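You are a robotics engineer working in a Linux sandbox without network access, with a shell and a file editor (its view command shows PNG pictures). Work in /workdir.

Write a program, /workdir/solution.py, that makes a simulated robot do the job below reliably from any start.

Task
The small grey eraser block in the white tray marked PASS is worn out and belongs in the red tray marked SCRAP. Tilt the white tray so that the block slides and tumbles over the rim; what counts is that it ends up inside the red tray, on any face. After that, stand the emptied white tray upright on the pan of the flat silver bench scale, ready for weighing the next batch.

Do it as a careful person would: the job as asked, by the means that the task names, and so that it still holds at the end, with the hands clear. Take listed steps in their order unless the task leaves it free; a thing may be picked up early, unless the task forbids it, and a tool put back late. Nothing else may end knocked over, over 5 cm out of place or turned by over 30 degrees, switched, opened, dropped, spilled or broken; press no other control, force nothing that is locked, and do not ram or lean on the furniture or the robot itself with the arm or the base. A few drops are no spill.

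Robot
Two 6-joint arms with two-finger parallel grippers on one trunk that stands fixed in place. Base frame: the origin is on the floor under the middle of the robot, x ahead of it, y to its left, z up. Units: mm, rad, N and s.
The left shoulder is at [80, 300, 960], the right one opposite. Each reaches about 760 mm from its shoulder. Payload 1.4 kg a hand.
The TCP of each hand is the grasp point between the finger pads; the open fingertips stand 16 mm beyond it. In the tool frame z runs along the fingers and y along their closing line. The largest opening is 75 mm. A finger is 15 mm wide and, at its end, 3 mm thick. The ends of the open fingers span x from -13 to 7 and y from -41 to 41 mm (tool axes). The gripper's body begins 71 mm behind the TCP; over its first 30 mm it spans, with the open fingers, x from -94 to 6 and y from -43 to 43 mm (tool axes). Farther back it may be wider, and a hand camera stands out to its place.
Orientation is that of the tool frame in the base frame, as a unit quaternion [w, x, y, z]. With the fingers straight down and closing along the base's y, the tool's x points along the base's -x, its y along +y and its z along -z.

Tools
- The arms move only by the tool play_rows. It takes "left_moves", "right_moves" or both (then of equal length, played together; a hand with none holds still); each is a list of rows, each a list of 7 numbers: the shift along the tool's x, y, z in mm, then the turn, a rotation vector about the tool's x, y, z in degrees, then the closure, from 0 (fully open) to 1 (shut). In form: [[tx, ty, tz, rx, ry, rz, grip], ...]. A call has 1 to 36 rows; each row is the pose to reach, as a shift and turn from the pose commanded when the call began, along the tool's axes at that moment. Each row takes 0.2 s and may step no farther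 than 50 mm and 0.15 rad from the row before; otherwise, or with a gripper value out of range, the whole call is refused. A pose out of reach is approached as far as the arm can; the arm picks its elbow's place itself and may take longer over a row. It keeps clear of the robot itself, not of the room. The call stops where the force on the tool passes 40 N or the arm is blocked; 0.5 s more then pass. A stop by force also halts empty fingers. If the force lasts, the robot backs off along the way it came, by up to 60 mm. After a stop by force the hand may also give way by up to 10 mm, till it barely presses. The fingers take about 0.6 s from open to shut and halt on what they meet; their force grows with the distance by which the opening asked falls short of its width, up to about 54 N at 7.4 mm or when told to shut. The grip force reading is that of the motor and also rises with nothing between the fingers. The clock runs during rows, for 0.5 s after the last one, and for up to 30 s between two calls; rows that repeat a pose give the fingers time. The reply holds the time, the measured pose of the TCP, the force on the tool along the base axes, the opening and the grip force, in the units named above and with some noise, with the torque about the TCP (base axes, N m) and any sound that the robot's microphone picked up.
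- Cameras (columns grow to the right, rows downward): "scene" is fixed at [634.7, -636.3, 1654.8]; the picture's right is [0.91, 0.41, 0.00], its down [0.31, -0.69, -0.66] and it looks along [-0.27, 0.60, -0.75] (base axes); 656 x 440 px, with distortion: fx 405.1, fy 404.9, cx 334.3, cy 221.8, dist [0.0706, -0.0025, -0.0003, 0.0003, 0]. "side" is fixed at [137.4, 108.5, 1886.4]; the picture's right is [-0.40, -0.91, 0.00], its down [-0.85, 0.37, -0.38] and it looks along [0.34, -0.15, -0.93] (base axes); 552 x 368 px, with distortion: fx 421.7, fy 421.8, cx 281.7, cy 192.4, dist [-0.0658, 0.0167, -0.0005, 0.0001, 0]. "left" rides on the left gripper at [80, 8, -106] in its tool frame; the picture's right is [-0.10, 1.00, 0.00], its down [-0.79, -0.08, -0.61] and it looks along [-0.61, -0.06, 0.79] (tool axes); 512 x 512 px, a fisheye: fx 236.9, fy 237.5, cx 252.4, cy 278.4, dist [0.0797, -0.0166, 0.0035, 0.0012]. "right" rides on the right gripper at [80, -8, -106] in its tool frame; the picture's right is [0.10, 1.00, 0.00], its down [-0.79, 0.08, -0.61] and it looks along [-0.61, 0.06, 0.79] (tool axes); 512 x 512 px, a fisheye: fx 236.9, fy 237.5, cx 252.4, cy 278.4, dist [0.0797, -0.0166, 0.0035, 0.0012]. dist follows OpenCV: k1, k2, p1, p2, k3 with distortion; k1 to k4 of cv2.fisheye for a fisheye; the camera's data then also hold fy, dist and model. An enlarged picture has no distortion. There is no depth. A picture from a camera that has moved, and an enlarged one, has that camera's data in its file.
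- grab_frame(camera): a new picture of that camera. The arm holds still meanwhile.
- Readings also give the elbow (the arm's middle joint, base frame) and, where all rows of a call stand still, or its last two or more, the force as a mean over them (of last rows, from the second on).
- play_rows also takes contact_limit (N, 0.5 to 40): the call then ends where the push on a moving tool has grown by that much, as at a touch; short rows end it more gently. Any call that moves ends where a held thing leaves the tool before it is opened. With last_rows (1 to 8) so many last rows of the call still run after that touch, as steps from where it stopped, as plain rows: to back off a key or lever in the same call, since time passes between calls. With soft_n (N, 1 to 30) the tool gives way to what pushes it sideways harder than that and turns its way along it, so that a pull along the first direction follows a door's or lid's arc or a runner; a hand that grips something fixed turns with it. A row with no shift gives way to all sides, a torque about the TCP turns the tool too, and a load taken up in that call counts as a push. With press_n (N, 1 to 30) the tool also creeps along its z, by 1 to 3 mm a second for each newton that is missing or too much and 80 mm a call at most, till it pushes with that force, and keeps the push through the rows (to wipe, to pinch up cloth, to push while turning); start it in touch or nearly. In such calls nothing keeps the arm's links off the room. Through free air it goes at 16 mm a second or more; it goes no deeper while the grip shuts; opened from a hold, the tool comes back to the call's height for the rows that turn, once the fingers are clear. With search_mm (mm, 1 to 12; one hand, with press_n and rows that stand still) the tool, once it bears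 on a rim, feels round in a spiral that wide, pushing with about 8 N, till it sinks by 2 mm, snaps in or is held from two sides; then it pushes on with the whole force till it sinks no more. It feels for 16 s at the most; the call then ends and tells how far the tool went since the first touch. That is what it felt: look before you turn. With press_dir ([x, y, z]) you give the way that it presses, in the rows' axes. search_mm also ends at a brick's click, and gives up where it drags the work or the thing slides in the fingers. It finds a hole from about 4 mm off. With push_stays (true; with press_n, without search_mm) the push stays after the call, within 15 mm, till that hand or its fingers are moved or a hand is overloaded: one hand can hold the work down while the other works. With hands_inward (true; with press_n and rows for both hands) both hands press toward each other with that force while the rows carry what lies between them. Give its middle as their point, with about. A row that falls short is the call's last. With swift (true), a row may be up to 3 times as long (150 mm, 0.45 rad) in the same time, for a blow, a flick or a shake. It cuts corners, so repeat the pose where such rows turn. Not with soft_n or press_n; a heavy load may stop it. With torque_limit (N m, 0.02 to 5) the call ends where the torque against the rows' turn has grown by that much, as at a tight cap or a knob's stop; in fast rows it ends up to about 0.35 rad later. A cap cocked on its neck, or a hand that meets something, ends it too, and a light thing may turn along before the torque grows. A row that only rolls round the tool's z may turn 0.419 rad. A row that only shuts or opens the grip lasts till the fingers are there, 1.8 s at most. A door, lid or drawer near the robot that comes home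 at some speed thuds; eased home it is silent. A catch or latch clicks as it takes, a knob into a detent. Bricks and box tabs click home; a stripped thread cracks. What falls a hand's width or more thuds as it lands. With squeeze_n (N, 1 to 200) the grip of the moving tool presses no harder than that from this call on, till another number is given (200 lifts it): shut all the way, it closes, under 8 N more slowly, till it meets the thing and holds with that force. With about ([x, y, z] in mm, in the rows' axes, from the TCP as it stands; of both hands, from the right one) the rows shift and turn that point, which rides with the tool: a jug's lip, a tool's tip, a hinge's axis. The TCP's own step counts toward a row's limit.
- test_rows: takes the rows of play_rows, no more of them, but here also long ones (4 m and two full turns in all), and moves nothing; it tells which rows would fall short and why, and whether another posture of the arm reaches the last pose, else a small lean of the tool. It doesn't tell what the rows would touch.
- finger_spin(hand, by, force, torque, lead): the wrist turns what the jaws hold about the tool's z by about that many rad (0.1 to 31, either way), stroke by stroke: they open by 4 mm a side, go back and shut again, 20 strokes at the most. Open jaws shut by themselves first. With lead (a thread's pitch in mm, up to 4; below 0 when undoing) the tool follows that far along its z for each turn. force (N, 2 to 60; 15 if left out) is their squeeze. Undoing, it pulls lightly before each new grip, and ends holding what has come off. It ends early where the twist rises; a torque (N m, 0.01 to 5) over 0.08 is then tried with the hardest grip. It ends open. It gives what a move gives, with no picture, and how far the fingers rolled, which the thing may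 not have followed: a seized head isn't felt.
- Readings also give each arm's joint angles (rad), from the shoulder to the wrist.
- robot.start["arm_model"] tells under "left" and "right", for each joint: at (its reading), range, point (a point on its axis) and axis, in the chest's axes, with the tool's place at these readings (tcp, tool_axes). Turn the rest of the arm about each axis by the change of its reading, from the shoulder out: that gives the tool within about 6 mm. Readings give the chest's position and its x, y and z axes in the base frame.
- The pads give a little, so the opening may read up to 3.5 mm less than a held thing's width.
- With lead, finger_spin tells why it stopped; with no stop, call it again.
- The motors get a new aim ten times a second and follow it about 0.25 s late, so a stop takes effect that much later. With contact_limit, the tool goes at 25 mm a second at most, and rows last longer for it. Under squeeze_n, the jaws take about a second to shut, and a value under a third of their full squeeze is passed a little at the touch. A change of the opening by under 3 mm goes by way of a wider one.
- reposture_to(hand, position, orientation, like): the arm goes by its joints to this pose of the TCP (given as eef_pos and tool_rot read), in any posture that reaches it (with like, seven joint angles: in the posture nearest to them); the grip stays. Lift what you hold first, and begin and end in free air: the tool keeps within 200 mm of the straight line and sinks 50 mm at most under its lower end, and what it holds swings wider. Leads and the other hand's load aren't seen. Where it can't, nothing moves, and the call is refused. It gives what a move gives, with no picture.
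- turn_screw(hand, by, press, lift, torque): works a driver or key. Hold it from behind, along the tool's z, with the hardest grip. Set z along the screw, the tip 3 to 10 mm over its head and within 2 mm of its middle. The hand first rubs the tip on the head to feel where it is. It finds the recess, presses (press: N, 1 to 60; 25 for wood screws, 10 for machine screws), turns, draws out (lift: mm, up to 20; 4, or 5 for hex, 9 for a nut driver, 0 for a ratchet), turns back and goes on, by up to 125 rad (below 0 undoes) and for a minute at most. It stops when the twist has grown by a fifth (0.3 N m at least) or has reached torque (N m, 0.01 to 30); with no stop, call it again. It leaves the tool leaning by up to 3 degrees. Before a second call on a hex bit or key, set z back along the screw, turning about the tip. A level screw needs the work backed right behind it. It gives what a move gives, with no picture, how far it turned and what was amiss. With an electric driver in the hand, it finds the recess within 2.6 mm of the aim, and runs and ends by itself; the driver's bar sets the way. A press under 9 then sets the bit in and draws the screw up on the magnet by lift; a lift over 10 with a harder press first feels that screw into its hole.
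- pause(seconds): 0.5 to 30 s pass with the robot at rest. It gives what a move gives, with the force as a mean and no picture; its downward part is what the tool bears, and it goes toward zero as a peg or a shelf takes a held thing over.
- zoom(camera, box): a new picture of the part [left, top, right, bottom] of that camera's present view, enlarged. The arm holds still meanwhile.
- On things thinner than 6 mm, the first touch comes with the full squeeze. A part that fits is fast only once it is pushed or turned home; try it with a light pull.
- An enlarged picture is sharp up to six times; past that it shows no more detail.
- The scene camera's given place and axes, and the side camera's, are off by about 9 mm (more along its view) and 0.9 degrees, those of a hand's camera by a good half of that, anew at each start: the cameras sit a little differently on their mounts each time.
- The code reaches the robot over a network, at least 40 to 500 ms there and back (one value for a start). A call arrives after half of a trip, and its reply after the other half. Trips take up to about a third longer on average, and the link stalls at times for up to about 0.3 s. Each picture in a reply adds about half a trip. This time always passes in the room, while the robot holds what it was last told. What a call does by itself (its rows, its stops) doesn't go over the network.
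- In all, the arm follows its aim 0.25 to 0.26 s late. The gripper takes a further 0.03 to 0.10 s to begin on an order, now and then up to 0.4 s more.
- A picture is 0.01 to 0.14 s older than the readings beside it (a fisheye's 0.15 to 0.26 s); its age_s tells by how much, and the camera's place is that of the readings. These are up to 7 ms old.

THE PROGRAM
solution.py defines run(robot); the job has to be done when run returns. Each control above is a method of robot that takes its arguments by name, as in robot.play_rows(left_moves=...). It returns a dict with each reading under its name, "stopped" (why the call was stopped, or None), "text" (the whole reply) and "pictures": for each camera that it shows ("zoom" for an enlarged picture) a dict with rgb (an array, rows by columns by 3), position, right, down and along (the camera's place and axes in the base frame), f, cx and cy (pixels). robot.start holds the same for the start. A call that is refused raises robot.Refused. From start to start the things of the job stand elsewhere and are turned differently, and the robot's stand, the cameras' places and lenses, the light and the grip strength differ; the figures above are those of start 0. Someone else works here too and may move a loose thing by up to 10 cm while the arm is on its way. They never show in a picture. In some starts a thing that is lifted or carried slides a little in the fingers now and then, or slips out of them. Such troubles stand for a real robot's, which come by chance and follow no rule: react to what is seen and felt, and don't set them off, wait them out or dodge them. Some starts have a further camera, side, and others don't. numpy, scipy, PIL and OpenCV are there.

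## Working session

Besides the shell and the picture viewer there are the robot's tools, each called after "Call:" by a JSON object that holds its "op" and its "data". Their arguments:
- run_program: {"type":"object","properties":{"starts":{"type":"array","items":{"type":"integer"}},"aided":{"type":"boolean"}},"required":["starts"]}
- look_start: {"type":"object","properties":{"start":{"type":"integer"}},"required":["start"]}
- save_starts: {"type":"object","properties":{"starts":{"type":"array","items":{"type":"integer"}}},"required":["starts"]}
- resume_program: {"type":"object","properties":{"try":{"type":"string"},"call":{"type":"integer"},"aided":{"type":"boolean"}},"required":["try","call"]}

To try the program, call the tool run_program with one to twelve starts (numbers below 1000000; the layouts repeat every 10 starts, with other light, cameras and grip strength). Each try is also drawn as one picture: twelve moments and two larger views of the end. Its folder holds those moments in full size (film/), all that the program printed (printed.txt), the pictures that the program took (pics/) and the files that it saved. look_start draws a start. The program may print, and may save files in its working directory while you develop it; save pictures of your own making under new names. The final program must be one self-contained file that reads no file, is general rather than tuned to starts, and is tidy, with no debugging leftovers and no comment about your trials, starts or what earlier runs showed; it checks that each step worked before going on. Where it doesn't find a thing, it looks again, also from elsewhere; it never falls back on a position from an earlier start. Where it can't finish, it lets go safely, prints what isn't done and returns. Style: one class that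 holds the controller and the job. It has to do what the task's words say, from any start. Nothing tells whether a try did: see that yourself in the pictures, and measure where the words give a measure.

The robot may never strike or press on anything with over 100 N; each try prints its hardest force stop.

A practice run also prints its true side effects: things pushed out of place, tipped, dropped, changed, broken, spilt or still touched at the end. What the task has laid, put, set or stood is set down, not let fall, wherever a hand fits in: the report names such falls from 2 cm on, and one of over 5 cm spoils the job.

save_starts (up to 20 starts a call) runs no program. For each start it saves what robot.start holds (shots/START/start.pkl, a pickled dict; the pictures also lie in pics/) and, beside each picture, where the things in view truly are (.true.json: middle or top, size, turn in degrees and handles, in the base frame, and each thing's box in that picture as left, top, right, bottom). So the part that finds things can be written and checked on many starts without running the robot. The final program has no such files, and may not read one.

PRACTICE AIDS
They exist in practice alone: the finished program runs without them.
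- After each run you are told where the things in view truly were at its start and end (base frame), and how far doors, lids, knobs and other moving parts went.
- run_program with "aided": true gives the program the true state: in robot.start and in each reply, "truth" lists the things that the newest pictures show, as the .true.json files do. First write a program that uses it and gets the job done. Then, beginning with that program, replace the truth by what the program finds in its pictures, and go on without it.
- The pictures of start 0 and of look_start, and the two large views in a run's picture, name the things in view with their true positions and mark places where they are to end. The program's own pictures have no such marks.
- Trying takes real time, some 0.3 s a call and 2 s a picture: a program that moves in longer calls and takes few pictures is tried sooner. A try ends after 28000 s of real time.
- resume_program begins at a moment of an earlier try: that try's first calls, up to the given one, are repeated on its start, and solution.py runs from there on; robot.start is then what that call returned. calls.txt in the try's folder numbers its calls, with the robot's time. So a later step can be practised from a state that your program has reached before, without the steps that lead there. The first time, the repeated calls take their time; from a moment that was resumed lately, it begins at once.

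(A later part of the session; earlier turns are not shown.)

```bash
cd /workdir && cat dev/lib.py dev/plan.py
```

```text
"""Tip the eraser block from the white tray into the red one, then stand the white tray on the scale.

Poses are 4x4 matrices in the base frame, lengths are in mm and angles in degrees.
A thing's frame lies in the middle of its underside, with x along its length.
"""
from collections import namedtuple
from contextlib import suppress
from itertools import product
from types import SimpleNamespace

import cv2
import numpy as np
from numpy.linalg import inv, norm
from scipy.ndimage import maximum_filter1d
from scipy.optimize import least_squares
from scipy.spatial.transform import Rotation

BENCH = 900.0
UP = np.array([0.0, 0.0, 1.0])

# Rounded boxes. `foot` is the inset and the height of the lower edge, `channel` the picture channel that
# shows the outline best, `darker` the weight of edges at which the thing is darker than its background.
Shape = namedtuple('Shape', 'name half height corner foot channel darker')
WHITE = Shape('white tray', (75.0, 57.5), 35.0, corner=11.0, foot=(2.0, 1.0), channel='light', darker=0.3)
RED = Shape('red tray', (75.0, 57.5), 35.0, corner=11.0, foot=(2.0, 1.0), channel='red', darker=0.0)
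SCALE = Shape('scale', (110.0, 85.0), 18.0, corner=20.0, foot=(0.0, 12.5), channel='light', darker=1.0)
WALL = 3.0
BLOCK = SimpleNamespace(half=(22.0, 22.0), height=38.0)
TARE_BUTTON = np.array([-86.0, -55.0, 19.0])
PAN_MIDDLE = (18.0, 0.0, 18.0)
TRAY_CORNERS = np.array(list(product((-75, 75), (-57.5, 57.5), (0, 35))))

ROUNDS = 14
ROW_TIME = 0.2
HAND_CAMERA = (80.0, 0.0, -106.0)
AJAR, SHUT = 0.5, 1.0
LOOK_HEIGHT, CARRY_HEIGHT = 70.0, 45.0
CLEAR_HEIGHT = BENCH + 90.0
# Postures of the left arm, mirrored for the right: out of the cameras' way, and for looking around.
PARKED = (15, -132, 102, 70, 0, 0)
LOOKOUTS = ((-12, -110, 80, 75, 0, 0), (50, -125, 95, 75, -40, 0))


# ---------------------------------------------------------------- poses

def turn(axis, angle):
    i, j = {'x': (1, 2), 'y': (2, 0), 'z': (0, 1)}[axis]
    pose = np.zeros(np.shape(angle) + (4, 4)) + np.eye(4)
    pose[..., i, i] = pose[..., j, j] = np.cos(np.radians(angle))
    pose[..., j, i] = np.sin(np.radians(angle))
    pose[..., i, j] = -pose[..., j, i]
    return pose


def shift(x, y, z):
    pose = np.zeros(np.broadcast(x, y, z).shape + (4, 4)) + np.eye(4)
    pose[..., 0, 3], pose[..., 1, 3], pose[..., 2, 3] = x, y, z
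    return pose


def raised(pose, height):
    return shift(0, 0, height) @ pose


def to_vector(pose):
    """Shift and rotation vector of a pose."""
    spin = Rotation.from_matrix(pose[..., :3, :3]).as_rotvec()
    return np.concatenate([pose[..., :3, 3], np.degrees(spin)], -1)


def from_vector(vector):
    pose = shift(*vector[:3])
    pose[:3, :3] = Rotation.from_rotvec(np.radians(vector[3:])).as_matrix()
    return pose


def yaw_of(pose):
    return np.degrees(np.arctan2(pose[1, 0], pose[0, 0]))


def upright(pose, level):
    return shift(pose[0, 3], pose[1, 3], level) @ turn('z', yaw_of(pose))


def aligned(pose, like):
    """The pose, or the same turned end for end, whichever points as `like` does."""
    return pose @ turn('z', 180 * (pose[:3, 0] @ like[:3, 0] < 0))


def apply(pose, points):
    return np.asarray(points) @ pose[:3, :3].T + pose[:3, 3]


def unit(vectors):
    return vectors / (norm(vectors, axis=-1, keepdims=True) + 1e-9)


def distance(pose, other):
    return norm(pose[:3, 3] - other[:3, 3])


def along_ray(eye, point, height):
    """Where the line of sight through a point has that height."""
    return eye + (point - eye) * (height - eye[2]) / (point[2] - eye[2])


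def grid(xs, ys, z):
    return np.stack(np.broadcast_arrays(xs[:, None], ys[None], z), -1)


# ---------------------------------------------------------------- kinematics
# Joints: azimuth, shoulder, elbow, wrist pitch, wrist swing, roll. `arm.offset` is what the
# true angles differ by from those that the motors report.

def arm_geometry(model, chest):
    used = [i for i, axis in enumerate(model['axis']) if np.any(axis)]
    points, axes = np.array(model['point'])[used] + chest, np.array(model['axis'])[used]
    tool = shift(*(np.array(model['tcp']) + chest))
    tool[:3, :3] = Rotation.from_matrix(np.array(model['tool_axes']).T).as_matrix()
    wrist = points[5] + axes[5] * ((points[4] - points[5]) @ axes[5])
    links = [norm(points[1, :2] - points[0, :2]), norm(points[2] - points[1]),
             norm(points[3] - points[2]), norm(wrist - points[3])]
    arm = SimpleNamespace(base=np.array([*points[0, :2], points[1, 2]]), links=links,
                          hand=-apply(inv(tool), wrist), offset=np.zeros(6))
    joints = joints_for(arm, tool)
    frame = turn('z', joints[0]) @ turn('y', joints[1:4].sum())
    sense = np.sign(np.sum(axes * [UP, *[frame[:3, 1]] * 3, frame[:3, 2], tool[:3, 2]], 1))
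    travel = np.degrees(np.array(model['range']) - np.array(model['at'])[:, None])[used]
    arm.low, arm.high = np.sort(joints[:, None] + sense[:, None] * travel).T + [[1.0], [-1.0]]
    arm.low[2] = 12.0
    return arm


def joints_for(arm, pose):
    """Joint angles for tool poses; NaN where the arm is too short."""
    neck, upper, fore, link = arm.links
    axes = pose[..., :3, :3]
    wrist = pose[..., :3, 3] - axes @ arm.hand - arm.base
    azimuth = np.arctan2(wrist[..., 1], wrist[..., 0])
    axes = turn('z', -np.degrees(azimuth))[..., :3, :3] @ axes
    pitch = np.arctan2(-axes[..., 2, 2], axes[..., 0, 2])
    swing = np.arcsin(np.clip(axes[..., 1, 2], -1, 1))
    roll = np.arctan2(axes[..., 1, 0], axes[..., 1, 1])
    out = np.hypot(wrist[..., 0], wrist[..., 1]) - neck - link * np.cos(pitch)
    rise = wrist[..., 2] + link * np.sin(pitch)
    with np.errstate(invalid='ignore'):
        elbow = np.arccos((out ** 2 + rise ** 2 - upper ** 2 - fore ** 2) / (2 * upper * fore))
    shoulder = -np.arctan2(rise, out) - np.arctan2(fore * np.sin(elbow), upper + fore * np.cos(elbow))
    angles = np.stack([azimuth, shoulder, elbow, pitch - shoulder - elbow, swing, roll], -1)
    return np.degrees(angles) - arm.offset


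def chain(arm, joints):
    """Frames at the shoulder, the elbow, the two wrist joints and the tool."""
    angles = np.moveaxis(joints + arm.offset, -1, 0)
    frames = [shift(*arm.base)]
    for axis, angle, length in zip('zyyy', angles, arm.links):
        frames.append(frames[-1] @ turn(axis, angle) @ shift(length, 0, 0))
    hand = turn('z', angles[4]) @ turn('x', angles[5]) @ turn('y', 90) @ shift(*arm.hand)
    return frames[1:] + [frames[-1] @ hand]


def tool_pose(arm, joints):
    return chain(arm, joints)[-1]


def with_offset(arm, offset):
    return SimpleNamespace(**{**vars(arm), 'offset': offset})


def margin(arm, joints):
    """Degrees left to the nearest joint limit; a nearly straight elbow counts as one."""
    room = np.minimum(joints - arm.low - [0, 0, 10, 0, 0, 0], arm.high - joints).min(-1)
    return np.nan_to_num(room, nan=-40.0)


def nearest_joints(arm, pose, near):
    """Joint angles within the limits, giving up some orientation if need be."""
    joints = joints_for(arm, pose)
    if np.all((joints >= arm.low) & (joints <= arm.high)):
        return joints
    miss = least_squares(lambda q: to_vector(inv(pose) @ tool_pose(arm, q)),
                         np.clip(near, arm.low + 0.1, arm.high - 0.1), bounds=(arm.low, arm.high))
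    if norm(miss.fun[:3]) > 8 or norm(miss.fun[3:]) > 12:
        raise RuntimeError('a pose is out of reach')
    return miss.x


def joint_offsets(arm, sightings):
    """Offsets with which the things that the hand has seen stand upright at their known levels."""
    joints, in_tool, levels = map(np.array, zip(*sightings))

    def misfit(offset):
        things = tool_pose(with_offset(arm, offset), joints) @ in_tool
        return np.r_[(things[:, 2, 3] - levels) / 3, things[:, :2, 2].ravel() / 0.02,
                     offset / [1.0, 1.5, 1.5, 3.0, 3.0, 3.0]]
    return least_squares(misfit, arm.offset, loss='soft_l1').x


def gripper_spheres(tool, gap):
    """Spheres (x, y, z, radius) that cover a gripper."""
    finger = ((-1, 2, 10, 7), (-6, 5, -4, 11), (-12, 9, -22, 17), (-14, 12, -46, 22),
              (-35, 6, -28, 18), (-50, 8, -46, 24), (-80, 8, -54, 14))
    parts = [(-44, 0, -122, 36)]
    for side in (-1, 1):
        parts += [(x, side * (gap / 2 + y), z, radius) for x, y, z, radius in finger]
        parts += [(x, side * y, -72, 22) for x in (-14, -44, -74) for y in (12, 36)]
    parts = np.array(parts, float)
    return np.c_[apply(tool, parts[:, :3]), parts[:, 3]]


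def arm_spheres(arm, joints, gap):
    *frames, tool = chain(arm, joints)
    knots = [[*frame[:3, 3], 48] for frame in frames]
    return np.vstack([*(np.linspace(a, b, 6) for a, b in zip(knots, knots[1:])), gripper_spheres(tool, gap)])


def tray_spheres(pose):
    centres = apply(pose, grid(np.linspace(-58, 58, 6), np.linspace(-41, 41, 5), 17.5).reshape(-1, 3))
    return np.c_[centres, np.full(len(centres), 25.0)]


# ---------------------------------------------------------------- pictures

def make_view(picture, correction, blockers):
    """A picture with its corrected camera pose, its channels and the spheres that may hide things."""
    camera = shift(*picture['position'])
    camera[:3, :3] = np.transpose([picture[axis] for axis in ('right', 'down', 'along')])
    camera = correction @ camera
    r, g, b = cv2.split(cv2.GaussianBlur(picture['rgb'].astype(np.float32), (0, 0), 0.7))
    return dict(picture, camera=camera, eye=camera[:3, 3], blockers=blockers, r=r, g=g, b=b,
                light=np.log(g + 0.25 * r + 0.5 * b + 15), red=(r - 2 * g + b) / 200)


def with_blockers(view, spheres):
    return dict(view, blockers=np.vstack([view['blockers'], spheres]))


def project(view, points):
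    """Pixel columns and rows; far outside the picture for points beyond the lens's field."""
    x, y, z = np.moveaxis(apply(inv(view['camera']), points), -1, 0)
    across = np.hypot(x, y) + 1e-9
    angle = np.arctan2(across, z)
    dist = view.get('dist')
    if view.get('model') == 'fisheye':
        gain = angle * np.polyval([*dist[::-1], 1], angle ** 2) / across
    else:
        gain = 1 / np.maximum(z, 1)
        if dist is not None:
            gain = gain * np.polyval([dist[4], dist[1], dist[0], 1], (across * gain) ** 2)
    pixels = np.stack([view['f'] * x * gain + view['cx'], view.get('fy', view['f']) * y * gain + view['cy']], -1)
    return np.where(angle[..., None] < 1.1, pixels, -1e4).astype(np.float32)


def sample(view, channel, points):
    """A channel's values at points in the room; NaN outside the picture."""
    pixels = project(view, points).reshape(-1, points.shape[-2], 2)
    values = cv2.remap(view[channel], pixels, None, cv2.INTER_LINEAR, borderValue=np.nan)
    return values.reshape(points.shape[:-1])


def hidden(view, points):
    rays = points - view['eye']
    centres, radii = view['blockers'][:, :3] - view['eye'], view['blockers'][:, 3]
    along = unit(rays) @ centres.T
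    struck = np.sum(centres ** 2, 1) - along ** 2 < radii ** 2
    return np.any(struck & (along > 0) & (along < norm(rays, axis=-1)[..., None] + 0.3 * radii), -1)


def seen(view, channel, points):
    """Like sample, and NaN too where the robot or its load is in the way."""
    return np.where(hidden(view, points), np.nan, sample(view, channel, points))


def typical(values):
    values = values[np.isfinite(values)]
    return np.median(values) if len(values) > 3 else np.nan


def circle():
    angles = np.linspace(0, 2 * np.pi, 16, endpoint=False)
    return np.stack([np.cos(angles), np.sin(angles), 0 * angles], 1)


def perimeter(shape, step=5.0):
    """Points round a shape's footprint, with their outward normals."""
    points, normals = [], []
    for side in range(4):
        a, b = np.roll(shape.half, side) - shape.corner
        count, bends = int(2 * b / step), max(4, int(1.6 * shape.corner / step))
        along = np.r_[(np.arange(count) + 0.5) / count * 2 * b - b, [b] * bends]
        bend = np.r_[[0.0] * count, (np.arange(bends) + 0.5) / bends * 90]
        frames = turn('z', 90 * side) @ shift(a, along, 0) @ turn('z', bend) @ shift(shape.corner, 0, 0)
        points.append(frames[:, :3, 3])
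        normals.append(frames[:, :3, 0])
    return np.vstack(points), np.vstack(normals)


def ring(shape, pose, outset):
    """Points at the height of a shape's top, that far outside its edge."""
    points, normals = perimeter(shape)
    return apply(pose, points + outset * normals + shape.height * UP)


def outline(shape, pose, eye):
    """The edges that show from the eye: points, tangents, and directions across them into the thing."""
    points, out = perimeter(shape)
    eye = apply(inv(pose), eye)
    tangents, ups = np.cross(UP, out), np.tile(UP, (len(points), 1))
    top, foot = points + shape.height * UP, points - shape.foot[0] * out + shape.foot[1] * UP
    rise = unit(top - foot)
    facing = np.sum(np.cross(tangents, rise) * (eye - top), 1) > 0
    above, below = eye[2] > shape.height, eye[2] < 0
    edges = [(top, tangents, -out if above else -ups, facing != above),
             (foot, tangents, -out if below else ups, facing != below)]
    if above and shape is WHITE:
        edges.append((top - WALL * out, tangents, out, np.ones(len(points), bool)))
    if above and shape is not RED:
        edges.append((top, tangents, -out, facing))
    for height in np.arange(4, shape.height - shape.foot[1] - 1, 4):
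        wall = foot + height * rise
        edges.append(((wall + np.roll(wall, 1, 0)) / 2, rise, -out, facing != np.roll(facing, 1)))
    points, tangents, inward = (np.vstack([edge[i][edge[3]] for edge in edges]) for i in range(3))
    across = unit(np.cross(points - eye, tangents))
    across *= np.where(np.sum(across * inward, 1) < 0, -1, 1)[:, None]
    return apply(pose, points), tangents @ pose[:3, :3].T, across @ pose[:3, :3].T


def edge_profiles(view, shape, pose, offsets):
    """For each visible outline point, how strong an edge the picture has at each offset across it."""
    points, tangents, across = outline(shape, pose, view['eye'])
    visible = np.isfinite(seen(view, shape.channel, points))
    points, tangents, across = points[visible], tangents[visible], across[visible]
    if len(points) < 12:
        return points, across, None
    step = offsets[1] - offsets[0]
    pixel = np.median(norm(points - view['eye'], axis=1)) / view['f']
    span = max(1, round(max(0.6, pixel) / step))
    offsets = offsets[0] + np.arange(-span, len(offsets) + span) * step
    lines = points[:, None] + offsets[:, None] * across[:, None]
    values = np.mean([sample(view, shape.channel, lines + t * tangents[:, None]) for t in (-1.7, 0, 1.7)], 0)
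    slope = np.nan_to_num(values[:, 2 * span:] - values[:, :-2 * span])
    strength = 0
    for sign, weight in ((1, 1.0), (-1, shape.darker)):
        rise = np.maximum(sign * slope, 0)
        peak = rise >= maximum_filter1d(rise, 2 * span + 1, axis=1)
        strength = strength + weight * peak * rise ** 2 / (rise ** 2 + 0.01)
    return points, across, strength


def apparent_shares(points, across, eye):
    """Weights that count an edge in the picture once, however many outline points fall on it."""
    rays, distances = unit(points - eye), norm(points - eye, axis=1)
    overlap = np.exp((rays @ rays.T - 1) * (distances[:, None] / 2.0) ** 2)
    return 1 / np.sum(overlap * (across @ across.T > 0), 1)


def fit(view, shape, guess, pivot, doubt, reach):
    """Fit a shape's outline to a picture; return the pose and the share of the outline borne out.

    `doubt` is the expected error of the guess along and about the axes of `pivot`,
    `reach` the greatest distance at which edges are looked for.
    """
    random = np.random.default_rng(0)

    def pose_at(state):
        return pivot @ from_vector(state * doubt) @ inv(pivot) @ guess

    def align(state, reach, blurs, starts):
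        """The distinct best matches near a state, as (score, support, state)."""
        offsets = np.linspace(-reach, reach, 97)
        points, across, strength = edge_profiles(view, shape, pose_at(state), offsets)
        if strength is None:
            return [(-np.inf, 0.0, state)]
        shares = apparent_shares(points, across, view['eye'])
        levers = np.cross(points - apply(pivot, state[:3] * doubt[:3]), across) * np.radians(1)
        slopes = np.hstack([across @ pivot[:3, :3], levers @ pivot[:3, :3]]) * doubt
        steps = 1.5 * random.standard_normal((starts, 6)) * (np.arange(starts) > 0)[:, None]
        steps /= np.maximum(1, np.sqrt(np.mean((steps @ slopes.T) ** 2, 1)) / (0.5 * reach))[:, None]

        def look_up(table):
            columns = np.rint((steps @ slopes.T / reach + 1) * 48).astype(int)
            return table[np.arange(len(table)), np.clip(columns, 0, 96)] * (np.abs(columns - 48) <= 48)

        for blur in blurs:
            kernel = np.exp(-0.5 * ((offsets[:, None] - offsets) / blur) ** 2)
            mass = strength @ kernel
            pull = (strength * offsets) @ kernel / (mass + 1e-9)
            trust = shares[:, None] * mass / (mass + 0.3) / (4 * blur ** 2)
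            for _ in range(4):
                weights = look_up(trust)
                normal = (slopes.T * weights[:, None]) @ slopes + np.eye(6)
                steps = np.linalg.solve(normal, ((weights * look_up(pull)) @ slopes - state)[..., None])[..., 0]
        support = look_up(np.minimum(mass, 1)) @ shares
        scores = support - 0.18 * shares.sum() - 0.6 * np.sum((state + steps) ** 2, 1)
        matches, open_starts = [], np.ones(starts, bool)
        while open_starts.any() and len(matches) < 8:
            best = np.argmax(np.where(open_starts, scores, -np.inf))
            matches.append((scores[best], support[best] / shares.sum(), state + steps[best]))
            open_starts &= np.mean(((steps - steps[best]) @ slopes.T) ** 2, 1) > (0.12 * reach) ** 2
        return matches

    rough = align(np.zeros(6), reach, (0.12 * reach, 0.08 * reach, 0.05 * reach, 0.03 * reach + 0.5), 300)
    fine = []
    for state in [np.zeros(6)] + [match[2] for match in rough]:
        state = align(state, 9.0, (2.0, 1.3, 0.8), 20)[0][2]
        fine += align(state, 5.0, (0.8, 0.6), 1)
    _, support, state = max(fine, key=lambda match: match[0])
    return pose_at(state), support


def candidates(view, shape, count=6, cell=3.0):
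    """Upright poses on the bench at which the picture's edges best match the shape's top."""
    xs, ys = np.arange(150, 950, cell), np.arange(-750, 750, cell)
    down, right = np.gradient(sample(view, shape.channel, grid(xs, ys, BENCH + shape.height)))
    edges = np.nan_to_num(down + 1j * right)
    edges = edges ** 2 / (np.abs(edges) ** 2 + 0.03 ** 2)
    edges = [cv2.GaussianBlur(part.astype(np.float32), (0, 0), 0.8) for part in (edges.real, edges.imag)]
    points, normals = (part @ [1, 1j, 0] for part in perimeter(shape, cell))
    radius = int(np.abs(points).max() / cell) + 2
    yaws, scores = np.arange(0, 180, 3), []
    for spin in np.exp(1j * np.radians(yaws)):
        cells = np.round(points * spin / cell) + radius * (1 + 1j)
        kernel = np.zeros((2 * radius + 1,) * 2, np.complex64)
        np.add.at(kernel, (cells.real.astype(int), cells.imag.astype(int)), (normals * spin) ** 2)
        scores.append(sum(cv2.filter2D(part, -1, weights.copy(), borderType=cv2.BORDER_CONSTANT)
                          for part, weights in zip(edges, (kernel.real, kernel.imag))))
    best, best_yaw = np.max(scores, 0), yaws[np.argmax(scores, 0)]
    for _ in range(count):
        i, j = np.unravel_index(best.argmax(), best.shape)
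        yield shift(xs[i], ys[j], BENCH) @ turn('z', best_yaw[i, j])
        best[max(0, i - 16):i + 17, max(0, j - 16):j + 17] = -np.inf


def likeness(view, shape, pose):
    """How much a fitted pose looks like the thing in colour and marks, from 0 to 1."""
    redness = typical(seen(view, 'red', ring(shape, pose, -8)))
    if shape is RED:
        score = (redness - 0.5) / 0.25
    elif shape is WHITE:
        rim = seen(view, 'light', ring(shape, pose, -1.5)) - sample(view, 'light', ring(shape, pose, 7))
        score = min(typical(rim) / 0.24, (0.7 - redness) / 0.15)
    else:
        face, button = (seen(view, 'light', apply(pose, TARE_BUTTON + r * circle())) for r in (14, 6.5))
        score = np.percentile(face - button, 25) / 0.25
    return float(np.clip(np.nan_to_num(score, nan=0.45), 0, 1))


def recognise(view, shape, guess, pivot, doubt, reach):
    """Fit a thing, either end first; return its pose and how sure the find is."""
    pose, support = fit(view, shape, guess, pivot, doubt, reach)
    pose = max(pose, pose @ turn('z', 180), key=lambda end: likeness(view, shape, end)) if shape is SCALE else pose
    return pose, support * likeness(view, shape, pose)


def block_in(view, tray):
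    """Where in a tray the block lies, in the tray's frame, or None: only the block has sharp edges there."""
    points = grid(np.arange(-66, 67, 2.0), np.arange(-48, 49, 2.0), WHITE.height)
    colours = np.stack([seen(view, channel, apply(tray, points)) for channel in 'rgb'])
    slopes = norm(np.hypot(*np.gradient(colours, axis=(1, 2))), axis=0) / typical(colours.max(0))
    edges = points[np.nan_to_num(slopes) > 0.09]
    if len(edges) < 220:
        return None
    middle, eye = np.percentile(edges, (3, 97), axis=0).mean(0), apply(inv(tray), view['eye'])
    return along_ray(eye, middle, BLOCK.height / 2)[:2]


def block_sideways(view, tray):
    """How far aside the block lies in the held, tilted tray, where it shows as a dark band over the near rim."""
    eye = apply(inv(tray), view['eye'])
    rim = eye[2] + (WHITE.height - eye[2]) * (eye[0] - 12) / (eye[0] + WHITE.half[0])
    ys = np.sign(eye[1]) * np.arange(-62, 55.0)
    light = sample(view, 'light', apply(tray, grid(np.array([12.0]), ys, (max(rim, 20) + 37) / 2)))[0]
    contrasts = np.nan_to_num([light[i:i + 5].mean() - np.percentile(light[i + 9:i + 47], 85) for i in range(68)])
    return ys[contrasts.argmax() + 29] if contrasts.max() > 0.2 else None


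# ---------------------------------------------------------------- planning

# Stages of the pour: tilt, how far the low rim lies ahead of the place's middle, and the height of
# the tray's lowest corner. The wrist can't lift a level tray high, so it is first tilted over its
# own place; the block stays behind the rim up to a tilt of about 113 degrees.
TILT_OVER_PLACE = ((0, 75, 30), (10, 57, 30), (20, 38, 30), (30, 20, 30), (40, 20, 32), (55, 20, 50), (70, 20, 72))
TILT_OVER_RED = ((80, 60, 78), (92, -45, 76), (104, -45, 68), (112, -45, 62), (120, -45, 60))
# Pinches as (inset, lean); leaning farther reaches farther, but brings the hand's camera down to the bench.
POUR_PINCH = (33, 40)
CARRY_PINCHES = ((50, 10), (50, 20), (50, 30), (50, 40), (33, 40), (33, 45))


def grasp_pose(quarter, side, inset, lean):
    """The tool's pose in the tray's frame when it pinches a wall that far from its near end."""
    length, width = np.roll(WHITE.half, quarter)
    return turn('z', 90 * quarter) @ shift(inset - length, side * (width - WALL / 2), 26) @ turn('y', 180 - lean)


def tilt_path(arm, start, grasp, legs, block_y=0.0):
    """Best joint angles for the stages of the legs, given as (place, stages), and their cost.

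    The tray may yaw and roll to keep the wrist off its limits; dynamic programming picks how.
    """
    tray = tool_pose(arm, start) @ inv(grasp)
    heading = yaw_of(tray @ turn('z', 90)) - 90
    yaws, rolls = (a.ravel() for a in np.meshgrid(heading + np.arange(-72, 73, 4), np.arange(-28, 29, 4)))
    forward = turn('z', yaws)[:, :2, 0]
    layers, links, cost = [start[None]], [], np.zeros(1)
    for place, stages in legs:
        for tilt, ahead, height in stages:
            poses = turn('z', yaws) @ turn('x', rolls) @ turn('y', tilt)
            poses[:, :2, 3] = place[:2, 3] + ahead * forward - (poses[:, :3, :3] @ [75, block_y, 35])[:, :2]
            poses[:, 2, 3] = BENCH + height - (poses[:, 2, :3] @ TRAY_CORNERS.T).min(1)
            joints = joints_for(arm, poses @ grasp)
            room = margin(arm, joints)
            own = np.maximum(8 - room, 0) ** 2 + 20 * np.minimum(room, 0) ** 2
            own += rolls ** 2 * (0.1 if 40 < tilt < 100 else 0.3)
            joints = np.nan_to_num(joints)
            totals = cost + 0.03 * np.sum((joints[:, None] - layers[-1]) ** 2, -1)
            layers.append(joints)
            links.append(totals.argmin(1))
            cost = totals.min(1) + own
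    path, index = [], cost.argmin()
    for joints, link in zip(layers[:0:-1], links[::-1]):
        path.insert(0, joints[index])
        index = link[index]
    return np.array(path), cost.min()


def carry_poses(start, goal):
    """Tray poses from above the start to above the goal."""
    way = np.linspace(0, 1, 5)
    spin = (yaw_of(goal) - yaw_of(start) + 180) % 360 - 180
    x, y = np.linspace(start[:2, 3], goal[:2, 3], len(way)).T
    return shift(x, y, BENCH + CARRY_HEIGHT) @ turn('z', yaw_of(start) + way * spin)


def pan_pose(scale):
    """Where the tray is to stand: in the middle of the pan, lengthwise across the scale."""
    return scale @ shift(*PAN_MIDDLE) @ turn('z', 90)


def covers(shape, pose, points, outset=0.0):
    return np.all(np.abs(apply(inv(pose), points)[..., :2]) < np.add(shape.half, outset), -1)


def intrusion(tool, obstacles):
    """How far the half-open gripper or its camera would reach into any of the (shape, pose) boxes."""
    spheres = np.vstack([gripper_spheres(tool, 38), [*apply(tool, HAND_CAMERA), 26]])
    depths = [0.0]
    for shape, pose in obstacles:
        outside = np.abs(apply(inv(pose), spheres[:, :3])) - (*shape.half, shape.height)
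        depths.append(np.max(spheres[:, 3] - norm(np.maximum(outside, 0), axis=1)))
    return max(depths)


def holds_wall(gap):
    return 0.7 < gap < 7.0
```

```bash
cd /workdir && grep -v "^   pic" runs/016_start80/trace.txt | grep -v "find<survey" | awk '$1<125' | cut -c1-220 | head -80; ls runs/016_start80; cat dev/view.py dev/log.py
```

```text
2.0 play_rows move<settle<park<survey left n=7 at [306.5, 296.8, 988.8] F [-0.3, -0.2, -2.4] gap 75.1 0.1 
4.7 play_rows move<park<survey left n=10 at [270.0, 355.2, 1096.2] F [0.6, 0.1, 2.1] gap 75.1 0.1 
6.8 play_rows move<settle<park<survey right n=7 at [307.2, -300.2, 986.9] F [0.0, 0.5, -1.7] gap 75.1 0.1 
9.5 play_rows move<park<survey right n=10 at [271.3, -355.3, 1096.7] F [-0.3, 0.1, 3.0] gap 75.1 0.1 
11.3 play_rows move<park<survey left n=6 at [342.7, 238.9, 1129.7] F [-0.9, 2.1, -4.8] gap 75.1 0.0 
13.2 play_rows move<park<survey right n=6 at [340.4, -240.3, 1133.7] F [-2.0, -0.4, -4.1] gap 75.1 0.1 
26.8 play_rows move<move_tool<pick<pour<take_step right n=16 at [457.2, -5.9, 998.2] F [-9.6, -4.5, -4.4] gap 38.0 0.1 
26.8 fit white tray sight<sight<pick<pour<take_step sup 0.67 like 1.00 at [504.6  47.8 900.1] moved [-11.5  31.8  19.3] [ 5.5  0.3 -3. ] narrow 0.21
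31.3 play_rows move<settle<pick<pour<take_step right n=4 at [445.4, 22.8, 969.9] F [6.4, 2.3, 2.8] gap 38.0 0.2 
32.2 play_rows move<settle<pick<pour<take_step right n=1 at [442.0, 23.2, 977.6] F [4.3, 1.2, 0.8] gap 38.0 0.0 
32.2 fit white tray sight<sight<pick<pour<take_step sup 0.61 like 1.00 at [502.6  46.5 901.5] moved [-1.6 -0.   2.7] [ 0.3  0.1 -0.2] narrow 0.61
36.6 play_rows move<settle<pick<pour<take_step right n=4 at [439.2, 23.6, 942.6] F [2.8, 1.3, 0.5] gap 38.0 0.0 
37.5 play_rows move<settle<pick<pour<take_step right n=1 at [441.0, 22.9, 944.4] F [-3.7, -1.6, -1.7] gap 38.0 0.0 
39.1 play_rows move<set_fingers<pick<pour<take_step right n=3 at [441.0, 22.7, 944.6] F [-0.2, -0.4, -0.5] gap 2.3 53.9 
40.4 play_rows move<settle<pick<pour<take_step right n=3 at [439.5, 20.8, 971.8] F [-6.2, -3.0, -2.5] gap 2.3 54.5 
40.4 fit white tray check_load<pick<pour<take_step sup 0.56 like 0.70 at [503.4  43.2 928.6] moved [ 2.9 -0.8 -1.2] [0.9 0.2 0.2]
47.5 play_rows move<follow<pour<take_step right n=29 at [481.8, -22.7, 1074.7] F [4.1, 3.9, 1.2] gap 2.3 54.1 
47.5 fit white tray check_load<take_aim<pour<take_step sup 0.50 like 0.00 at [ 526.5   14.8 1035. ] moved [-0.3 -0.7 -0.9] [-1.  -0.8 -0.5]
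47.5 sideways 12.0
47.5 fit red tray sight<sight<sight_goal<take_aim<pour<take_step sup 0.33 like 1.00 at [ 529.7 -378.9  893.5] moved [-45.7   4.6 -43.3] [ 4.3 -1.  -7.6] narrow 0.01
53.6 play_rows move<follow<pour<take_step right n=23 at [497.6, -418.7, 1071.8] F [0.0, 0.0, 1.0] gap 2.3 54.3 
53.6 fit white tray check_load<take_aim<pour<take_step sup 0.52 like 0.00 at [ 546.2 -451.7 1051.3] moved [ 3.1 -2.1  0.6] [-1.4 -1.1  0.7]
53.6 sideways 14.0
53.6 fit red tray sight<sight<sight_goal<take_aim<pour<take_step sup 0.77 like 1.00 at [ 513.5 -375.3  892. ] moved [-23.4   8.7  -7.8] [ 1.   2.5 -0.3] narrow 0.04
55.7 play_rows move<settle<pour<take_step right n=4 at [485.0, -398.4, 1050.6] F [4.2, 0.2, 1.8] gap 2.3 53.8 
56.6 play_rows move<settle<pour<take_step right n=1 at [482.8, -395.9, 1052.1] F [-3.7, -1.5, -3.4] gap 2.3 54.2 
62.6 play_rows move<pour<take_step right n=27 at [481.3, -371.6, 1089.4] F [-0.9, -0.1, -1.4] gap 2.3 53.3 
64.5 play_rows move<move_tool<pour<take_step right n=6 at [485.0, -393.9, 1064.9] F [0.2, 0.4, -3.4] gap 2.3 53.6 
72.4 play_rows move<go_back<pour<take_step right n=36 at [453.4, -34.5, 1019.6] F [4.4, 3.1, 2.5] gap 2.3 53.9 
75.5 play_rows move<go_back<pour<take_step right n=12 at [440.6, 21.7, 967.2] F [4.8, 3.3, 0.3] gap 2.3 54.3 
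76.5 play_rows move<move_tool<put<pour<take_step right n=2 at [439.7, 33.9, 959.6] F [6.8, 4.0, 0.8] gap 2.3 54.2 
76.5 fit white tray check_load<put<pour<take_step sup 0.60 like 0.99 at [499.5  42.9 918.7] moved [-0.9 -1.5  1.2] [ 1.8  0.5 -0. ]
77.9 play_rows move<settle<lower<put<pour<take_step right n=1 at [440.5, 36.9, 951.7] F [9.4, 4.2, 1.9] gap 2.3 54.6 
79.2 play_rows move<settle<lower<put<pour<take_step right n=3 at [442.8, 37.9, 949.2] F [6.9, 3.0, 4.7] gap 2.3 53.9 
80.3 play_rows move<settle<lower<put<pour<take_step right n=2 at [442.3, 38.4, 948.7] F [1.6, 0.4, 4.9] gap 2.3 54.1 
81.7 play_rows move<set_fingers<lower<put<pour<take_step right n=3 at [442.4, 37.1, 944.0] F [0.3, -0.3, 2.2] gap 37.4 0.1 
83.2 play_rows move<settle<park<lower<put<pour<take_step right n=4 at [443.5, 37.8, 995.7] F [-8.7, -5.9, -4.3] gap 37.4 0.1 
87.9 play_rows move<park<lower<put<pour<take_step right n=20 at [272.0, -355.3, 1097.0] F [1.3, -0.4, 2.7] gap 37.4 0.1 
89.8 play_rows move<park<survey left n=6 at [271.2, 353.5, 1095.3] F [0.5, -2.1, 3.5] gap 75.1 0.1 
91.7 play_rows move<park<survey left n=6 at [342.1, 242.2, 1130.5] F [-1.1, 2.2, -2.6] gap 75.1 0.1 
93.5 play_rows move<park<survey right n=6 at [339.6, -241.1, 1132.7] F [-0.8, -0.9, -4.1] gap 37.4 0.0 
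105.4 play_rows move<move_tool<pick<weigh<take_step left n=10 at [502.0, 133.9, 996.1] F [-8.9, 5.2, -3.6] gap 38.0 0.0 
105.4 fit white tray sight<sight<pick<weigh<take_step sup 0.71 like 1.00 at [504.8  66.5 899.7] moved [-9.2  1.5 -1.1] [-1.7 -0.   0.8] narrow 0.71
110.0 play_rows move<settle<pick<weigh<take_step left n=4 at [499.7, 132.8, 954.3] F [7.9, -1.8, 2.2] gap 38.0 0.1 
110.9 play_rows move<settle<pick<weigh<take_step left n=1 at [494.2, 135.1, 962.1] F [3.8, -1.9, 1.6] gap 38.0 0.1 
110.9 fit white tray sight<sight<pick<weigh<take_step sup 0.72 like 1.00 at [466.3  13.6 900.3] moved [-38.3 -54.4   1.4] [-0.4  0.   0.4] narrow 0.14
114.9 play_rows move<settle<park<recover left n=2 at [493.1, 134.8, 985.7] F [-4.4, 3.5, -4.1] gap 38.0 0.1 
118.6 play_rows move<park<recover left n=15 at [274.6, 356.4, 1096.6] F [2.0, 1.2, 4.5] gap 38.0 0.1 
120.5 play_rows move<park<recover right n=6 at [268.4, -354.0, 1093.5] F [0.3, 0.4, 2.9] gap 37.4 0.1 
122.4 play_rows move<park<survey left n=6 at [342.5, 242.9, 1132.8] F [-0.7, 2.0, -0.6] gap 38.0 0.1 
124.2 play_rows move<park<survey right n=6 at [342.1, -239.6, 1133.3] F [-2.1, -1.5, -5.1] gap 37.4 0.1 
calls.txt
film
film.png
log.pkl
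pics
printed.txt
solution.py
trace.txt
import sys,pickle,glob
exec(open('/workdir/dev/clean.py').read())
sys.path.insert(0,'/workdir/dev'); from pics import sheet
np.set_printoptions(precision=1,suppress=True,linewidth=170)
SH={s.name:s for s in (WHITE,RED,SCALE)}
def load(run):
    return pickle.load(open(glob.glob(f'/workdir/runs/*{run}*/log.pkl')[-1],'rb'))
def full(v):
    return make_view(v,v['camera']@inv(make_view(v,np.eye(4),None)['camera']),v['blockers'])
def dots(im,v,P,col,k=1):
    for (u,w) in project(v,P.reshape(-1,3)):
        if abs(u)<4000: cv2.circle(im,(int(round((u+.5)*k-.5)),int(round((w+.5)*k-.5))),1,col,-1)
def drawfit(e,k=1,pose=None):
    v=e['view']; im=cv2.resize(v['rgb'],None,fx=k,fy=k); sh=SH[e['shape']]
    P=outline(sh,e['pose'] if pose is None else pose,v['eye'])[0]; h=hidden(v,P)
    dots(im,v,P[~h],(0,255,255),k) if (~h).any() else 0; dots(im,v,P[h],(0,0,255),k) if h.any() else 0
    return im
if __name__=='__main__':
    L=load(sys.argv[1])['log']; pat=sys.argv[2]; lo,hi=(float(x) for x in sys.argv[3:5]) if len(sys.argv)>4 else (0,1e9)
    import re
    E=[e for e in L if e['kind']=='fit' and re.search(pat,e['shape']+' '+e['where']) and lo<=(e['t'] or 0)<=hi][:20]
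    sheet([drawfit(e) for e in E],'/tmp/a.png',cols=min(4,len(E)) if len(E)<13 else 5,w=480 if len(E)<13 else 390,labels=[f"{e['t']} {e['where'][:28]} {e['support']:.2f} {e['like']:.2f}" for e in E])


# ---- DEV LOGGING
import pickle, time as _time, traceback, inspect
np.set_printoptions(precision=1, suppress=True, linewidth=170)
LOG = []; STATE = {}
_fit, _run = fit, run
def _slim(view):
    return {k: v for k, v in view.items() if k not in ('light', 'red', 'r', 'g', 'b')}
def _where():
    return '<'.join(f.function for f in inspect.stack(0)[2:9] if f.function not in ('run', 'recognise', '<genexpr>', '<listcomp>', '_job', 'look_past_load', 'sight_tray', '<module>', '_run_code', '_run_module_as_main'))
def fit(view, shape, guess, pivot, doubt, reach):
    pose, support = _fit(view, shape, guess, pivot, doubt, reach)
    w = _where()
    if view['rgb'].shape[0] not in (440, 368) or 'dist' not in view or view.get('dist') is None:
        lk = max(likeness(view, shape, pose), likeness(view, shape, pose @ turn('z', 180)))
        LOG.append(dict(kind='fit', where=w, view=_slim(view), shape=shape.name, guess=guess, pivot=pivot, doubt=doubt, reach=reach, pose=pose, support=support, like=lk, truth=STATE.get('truth'), t=STATE.get('t')))
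        d = to_vector(pose @ inv(guess))[3:]
        LOG.append(dict(kind='text', text=f"{STATE.get('t')} fit {shape.name} {w} sup {support:.2f} like {lk:.2f} at {pose[:3,3]} moved {pose[:3,3]-guess[:3,3]} {d}"))
    return pose, support
_block_in = block_in
def block_in(view, tray):
    b = _block_in(view, tray); LOG.append(dict(kind='text', text=f"{STATE.get('t')} block {_where()} {b}")); return b
_block_sideways = block_sideways
def block_sideways(view, tray):
    b = _block_sideways(view, tray); LOG.append(dict(kind='text', text=f"{STATE.get('t')} sideways {b}")); return b
_sight = TrayJob.sight
def sight(self, hand, shape, guess):
    n = len(LOG); p = _sight(self, hand, shape, guess); fits = [e for e in LOG[n:] if e['kind'] == 'fit']
    rest = [e for e in LOG[n:] if e['kind'] != 'fit' and ' fit ' not in e.get('text', '')]
    best = max(fits, key=lambda e: e['support'] * e['like'] + 0.04 * (e is fits[0])); best['guess'] = guess
    d = to_vector(best['pose'] @ inv(guess))[3:]
    LOG[n:] = rest + [best, dict(kind='text', text=f"{STATE.get('t')} fit {shape.name} {best['where']} sup {best['support']:.2f} like {best['like']:.2f} at {(best['pose'] if p is None else p)[:3,3]} moved {best['pose'][:3,3]-guess[:3,3]} {d} narrow {fits[0]['support']:.2f}")]
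    return p
TrayJob.sight = sight
class Proxy:
    def __init__(s, robot): s._r = robot; s.start = robot.start; s.Refused = robot.Refused
    def __getattr__(s, name):
        def call(**kw):
            rep = getattr(s._r, name)(**kw); w = _where()
            if 'truth' in rep and rep['pictures']: STATE['truth'] = rep['truth']
            if 'time' in rep:
                STATE['t'] = rep['time']; h = kw.get('hand') or ('left' if 'left_moves' in kw else 'right')
                extra = [l for l in rep['text'].split('\n') if not l.startswith(('time', 'left_', 'right_', 'chest', 'left joints allow', 'right joints allow', 'truth'))]
                LOG.append(dict(kind='text', text=f"{rep['time']} {name} {w} {h} n={len(kw.get(h + '_moves', []))} at {rep[h + '_eef_pos']} F {rep[h + '_wrist_force']} gap {rep[h + '_finger_gap']} {rep[h + '_finger_force']} {extra or ''}"))
            for k, p in rep['pictures'].items():
                LOG.append(dict(kind='pic', where=w, cam=kw.get('camera'), zoom=k == 'zoom', pic=p, truth=rep.get('truth'), t=STATE.get('t')))
                tr = [(t['name'][:5], t['centre'], t['yaw'], t['tilt']) for t in rep.get('truth', []) if t['name'] in ('deck eraser block', 'parts tray', 'bench scale')]
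                LOG.append(dict(kind='text', text=f"   pic {kw.get('camera')} {k} {w} {tr or ''}"))
            return rep
        return call
def run(robot):
    job = TrayJob(Proxy(robot)); t0 = _time.process_time()
    import builtins
    def _print(*a): builtins.print(STATE.get('t'), ' '.join(map(str, a))[:80]); LOG.append(dict(kind='text', text='PRINT ' + ' '.join(map(str, a))))
    globals()['print'] = _print
    try: job.run()
    finally:
        LOG.append(dict(kind='text', text=f'offsets {[a.offset for a in job.arms.values()]} errors {job.camera_errors} cpu {round(_time.process_time() - t0)}'))
        pickle.dump(dict(start=robot.start, log=LOG, sightings=job.sightings), open('log.pkl', 'wb'))
        open('trace.txt', 'w').write('\n'.join(e['text'] for e in LOG if e['kind'] == 'text') + '\n')
```

```bash
cd /workdir && grep "^   pic" runs/016_start80/trace.txt | cut -c1-250 | head -30; cat runs/016_start80/printed.txt; OMP_NUM_THREADS=1 python3 dev/view.py 016_start80 'red tray sight' 0 100
```

```text
   pic left left look<find<survey [('deck ', [500.0, 50.0, 921.0], -90.0, 0), ('parts', [542.0, -292.0, 917.0], -110.0, 0), ('parts', [500.0, 50.0, 917.0], -90.0, 0), ('bench', [490.0, 280.0, 909.0], -90.0, 0)]
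   pic left zoom look<find<survey [('deck ', [500.0, 50.0, 921.0], -90.0, 0), ('parts', [542.0, -292.0, 917.0], -110.0, 0), ('parts', [500.0, 50.0, 917.0], -90.0, 0), ('bench', [490.0, 280.0, 909.0], -90.0, 0)]
   pic left zoom look<find<survey [('deck ', [500.0, 50.0, 921.0], -90.0, 0), ('parts', [542.0, -292.0, 917.0], -110.0, 0), ('parts', [500.0, 50.0, 917.0], -90.0, 0), ('bench', [490.0, 280.0, 909.0], -90.0, 0)]
   pic left zoom look<find<survey [('deck ', [500.0, 50.0, 921.0], -90.0, 0), ('parts', [542.0, -292.0, 917.0], -110.0, 0), ('parts', [500.0, 50.0, 917.0], -90.0, 0), ('bench', [490.0, 280.0, 909.0], -90.0, 0)]
   pic right right look<sight<sight<pick<pour [('deck ', [500.0, 50.0, 921.0], -90.0, 0), ('parts', [542.0, -292.0, 917.0], -110.0, 0), ('parts', [500.0, 50.0, 917.0], -90.0, 0), ('bench', [490.0, 280.0, 909.0], -90.0, 0)]
   pic right right look<sight<sight<pick<pour [('deck ', [500.0, 50.0, 921.0], -90.0, 0), ('parts', [542.0, -292.0, 917.0], -110.0, 0), ('parts', [500.0, 50.0, 917.0], -90.0, 0), ('bench', [490.0, 280.0, 909.0], -90.0, 0)]
   pic right right look<check_load<pick<pour<take_step [('deck ', [501.0, 48.0, 947.0], -90.0, 1), ('parts', [542.0, -292.0, 917.0], -110.0, 0), ('parts', [501.0, 48.0, 943.0], -90.0, 1), ('bench', [490.0, 280.0, 909.0], -90.0, 0)]
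   pic right right look<check_load<take_aim<pour<take_step [('deck ', [492.0, 31.0, 999.0], -42.0, 68), ('parts', [542.0, -292.0, 917.0], -110.0, 0), ('parts', [512.0, 30.0, 1035.0], -42.0, 68), ('bench', [490.0, 280.0, 909.0], -90.0, 0)]
   pic right right look<check_load<take_aim<pour<take_step [('deck ', [556.0, -406.0, 1001.0], -131.0, 86), ('parts', [542.0, -292.0, 917.0], -110.0, 0), ('parts', [565.0, -411.0, 1041.0], -131.0, 86), ('bench', [490.0, 280.0, 909.0], -90.0, 0)]
   pic right right look<check_load<put<pour<take_step [('deck ', [569.0, -266.0, 936.0], -162.0, 39), ('parts', [542.0, -292.0, 917.0], -110.0, 0), ('parts', [500.0, 65.0, 931.0], -88.0, 4), ('bench', [490.0, 280.0, 909.0], -90.0, 0)]
   pic left left look<find<survey [('deck ', [569.0, -266.0, 936.0], -162.0, 39), ('parts', [542.0, -292.0, 917.0], -110.0, 0), ('parts', [505.0, 69.0, 917.0], -88.0, 0), ('bench', [490.0, 280.0, 909.0], -90.0, 0)]
   pic left zoom look<find<survey [('deck ', [569.0, -266.0, 936.0], -162.0, 39), ('parts', [542.0, -292.0, 917.0], -110.0, 0), ('parts', [505.0, 69.0, 917.0], -88.0, 0), ('bench', [490.0, 280.0, 909.0], -90.0, 0)]
   pic left zoom look<find<survey [('deck ', [569.0, -266.0, 936.0], -162.0, 39), ('parts', [542.0, -292.0, 917.0], -110.0, 0), ('parts', [505.0, 69.0, 917.0], -88.0, 0), ('bench', [490.0, 280.0, 909.0], -90.0, 0)]
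   pic left zoom look<find<survey [('deck ', [569.0, -266.0, 936.0], -162.0, 39), ('parts', [542.0, -292.0, 917.0], -110.0, 0), ('parts', [505.0, 69.0, 917.0], -88.0, 0), ('bench', [490.0, 280.0, 909.0], -90.0, 0)]
   pic left zoom look<find<survey [('deck ', [569.0, -266.0, 936.0], -162.0, 39), ('parts', [542.0, -292.0, 917.0], -110.0, 0), ('parts', [505.0, 69.0, 917.0], -88.0, 0), ('bench', [490.0, 280.0, 909.0], -90.0, 0)]
   pic left left look<sight<sight<pick<weigh [('deck ', [569.0, -266.0, 936.0], -162.0, 39), ('parts', [542.0, -292.0, 917.0], -110.0, 0), ('parts', [476.0, 30.0, 917.0], -88.0, 0), ('bench', [490.0, 280.0, 909.0], -90.0, 0)]
   pic left left look<sight<sight<pick<weigh [('deck ', [569.0, -266.0, 936.0], -162.0, 39), ('parts', [542.0, -292.0, 917.0], -110.0, 0), ('parts', [462.0, 10.0, 917.0], -88.0, 0), ('bench', [490.0, 280.0, 909.0], -90.0, 0)]
   pic left left look<find<survey [('deck ', [569.0, -266.0, 936.0], -162.0, 39), ('parts', [542.0, -292.0, 917.0], -110.0, 0), ('parts', [462.0, 10.0, 917.0], -88.0, 0), ('bench', [490.0, 280.0, 909.0], -90.0, 0)]
   pic left zoom look<find<survey [('deck ', [569.0, -266.0, 936.0], -162.0, 39), ('parts', [542.0, -292.0, 917.0], -110.0, 0), ('parts', [462.0, 10.0, 917.0], -88.0, 0), ('bench', [490.0, 280.0, 909.0], -90.0, 0)]
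   pic left zoom look<find<survey [('deck ', [569.0, -266.0, 936.0], -162.0, 39), ('parts', [542.0, -292.0, 917.0], -110.0, 0), ('parts', [462.0, 10.0, 917.0], -88.0, 0), ('bench', [490.0, 280.0, 909.0], -90.0, 0)]
   pic left zoom look<find<survey [('deck ', [569.0, -266.0, 936.0], -162.0, 39), ('parts', [542.0, -292.0, 917.0], -110.0, 0), ('parts', [462.0, 10.0, 917.0], -88.0, 0), ('bench', [490.0, 280.0, 909.0], -90.0, 0)]
   pic left zoom look<find<survey [('deck ', [569.0, -266.0, 936.0], -162.0, 39), ('parts', [542.0, -292.0, 917.0], -110.0, 0), ('parts', [462.0, 10.0, 917.0], -88.0, 0), ('bench', [490.0, 280.0, 909.0], -90.0, 0)]
   pic left left look<sight<sight<pick<weigh [('deck ', [569.0, -266.0, 936.0], -162.0, 39), ('parts', [542.0, -292.0, 917.0], -110.0, 0), ('parts', [462.0, 10.0, 917.0], -88.0, 0), ('bench', [490.0, 280.0, 909.0], -90.0, 0)]
   pic left left look<sight<sight<pick<weigh [('deck ', [569.0, -266.0, 936.0], -162.0, 39), ('parts', [542.0, -292.0, 917.0], -110.0, 0), ('parts', [462.0, 10.0, 917.0], -88.0, 0), ('bench', [490.0, 280.0, 909.0], -90.0, 0)]
   pic left left look<check_load<pick<weigh<take_step [('deck ', [569.0, -266.0, 936.0], -162.0, 39), ('parts', [542.0, -292.0, 917.0], -110.0, 0), ('parts', [458.0, 13.0, 945.0], -88.0, 1), ('bench', [490.0, 280.0, 909.0], -90.0, 0)]
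   pic left left look<check_load<weigh<take_step [('deck ', [569.0, -266.0, 936.0], -162.0, 39), ('parts', [542.0, -292.0, 917.0], -110.0, 0), ('parts', [510.0, 279.0, 962.0], -90.0, 0), ('bench', [490.0, 280.0, 909.0], -90.0, 0)]
   pic left zoom look<find<sight_goal<weigh<take_step [('deck ', [569.0, -266.0, 936.0], -162.0, 39), ('parts', [542.0, -292.0, 917.0], -110.0, 0), ('parts', [510.0, 280.0, 962.0], -90.0, 0), ('bench', [490.0, 280.0, 909.0], -90.0, 0)]
   pic left zoom look<find<sight_goal<weigh<take_step [('deck ', [569.0, -266.0, 936.0], -162.0, 39), ('parts', [542.0, -292.0, 917.0], -110.0, 0), ('parts', [510.0, 280.0, 962.0], -90.0, 0), ('bench', [490.0, 280.0, 909.0], -90.0, 0)]
   pic left left look<check_load<put<weigh<take_step [('deck ', [569.0, -266.0, 936.0], -162.0, 39), ('parts', [542.0, -292.0, 917.0], -110.0, 0), ('parts', [509.0, 279.0, 954.0], -90.0, 0), ('bench', [490.0, 280.0, 909.0], -90.0, 0)]
   pic left left look<find<survey [('deck ', [569.0, -266.0, 936.0], -162.0, 39), ('parts', [542.0, -292.0, 917.0], -110.0, 0), ('parts', [508.0, 278.0, 935.0], -90.0, 0), ('bench', [490.0, 280.0, 909.0], -90.0, 0)]
110.9 Trouble: the white tray was moved.
176.5 Done.
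```

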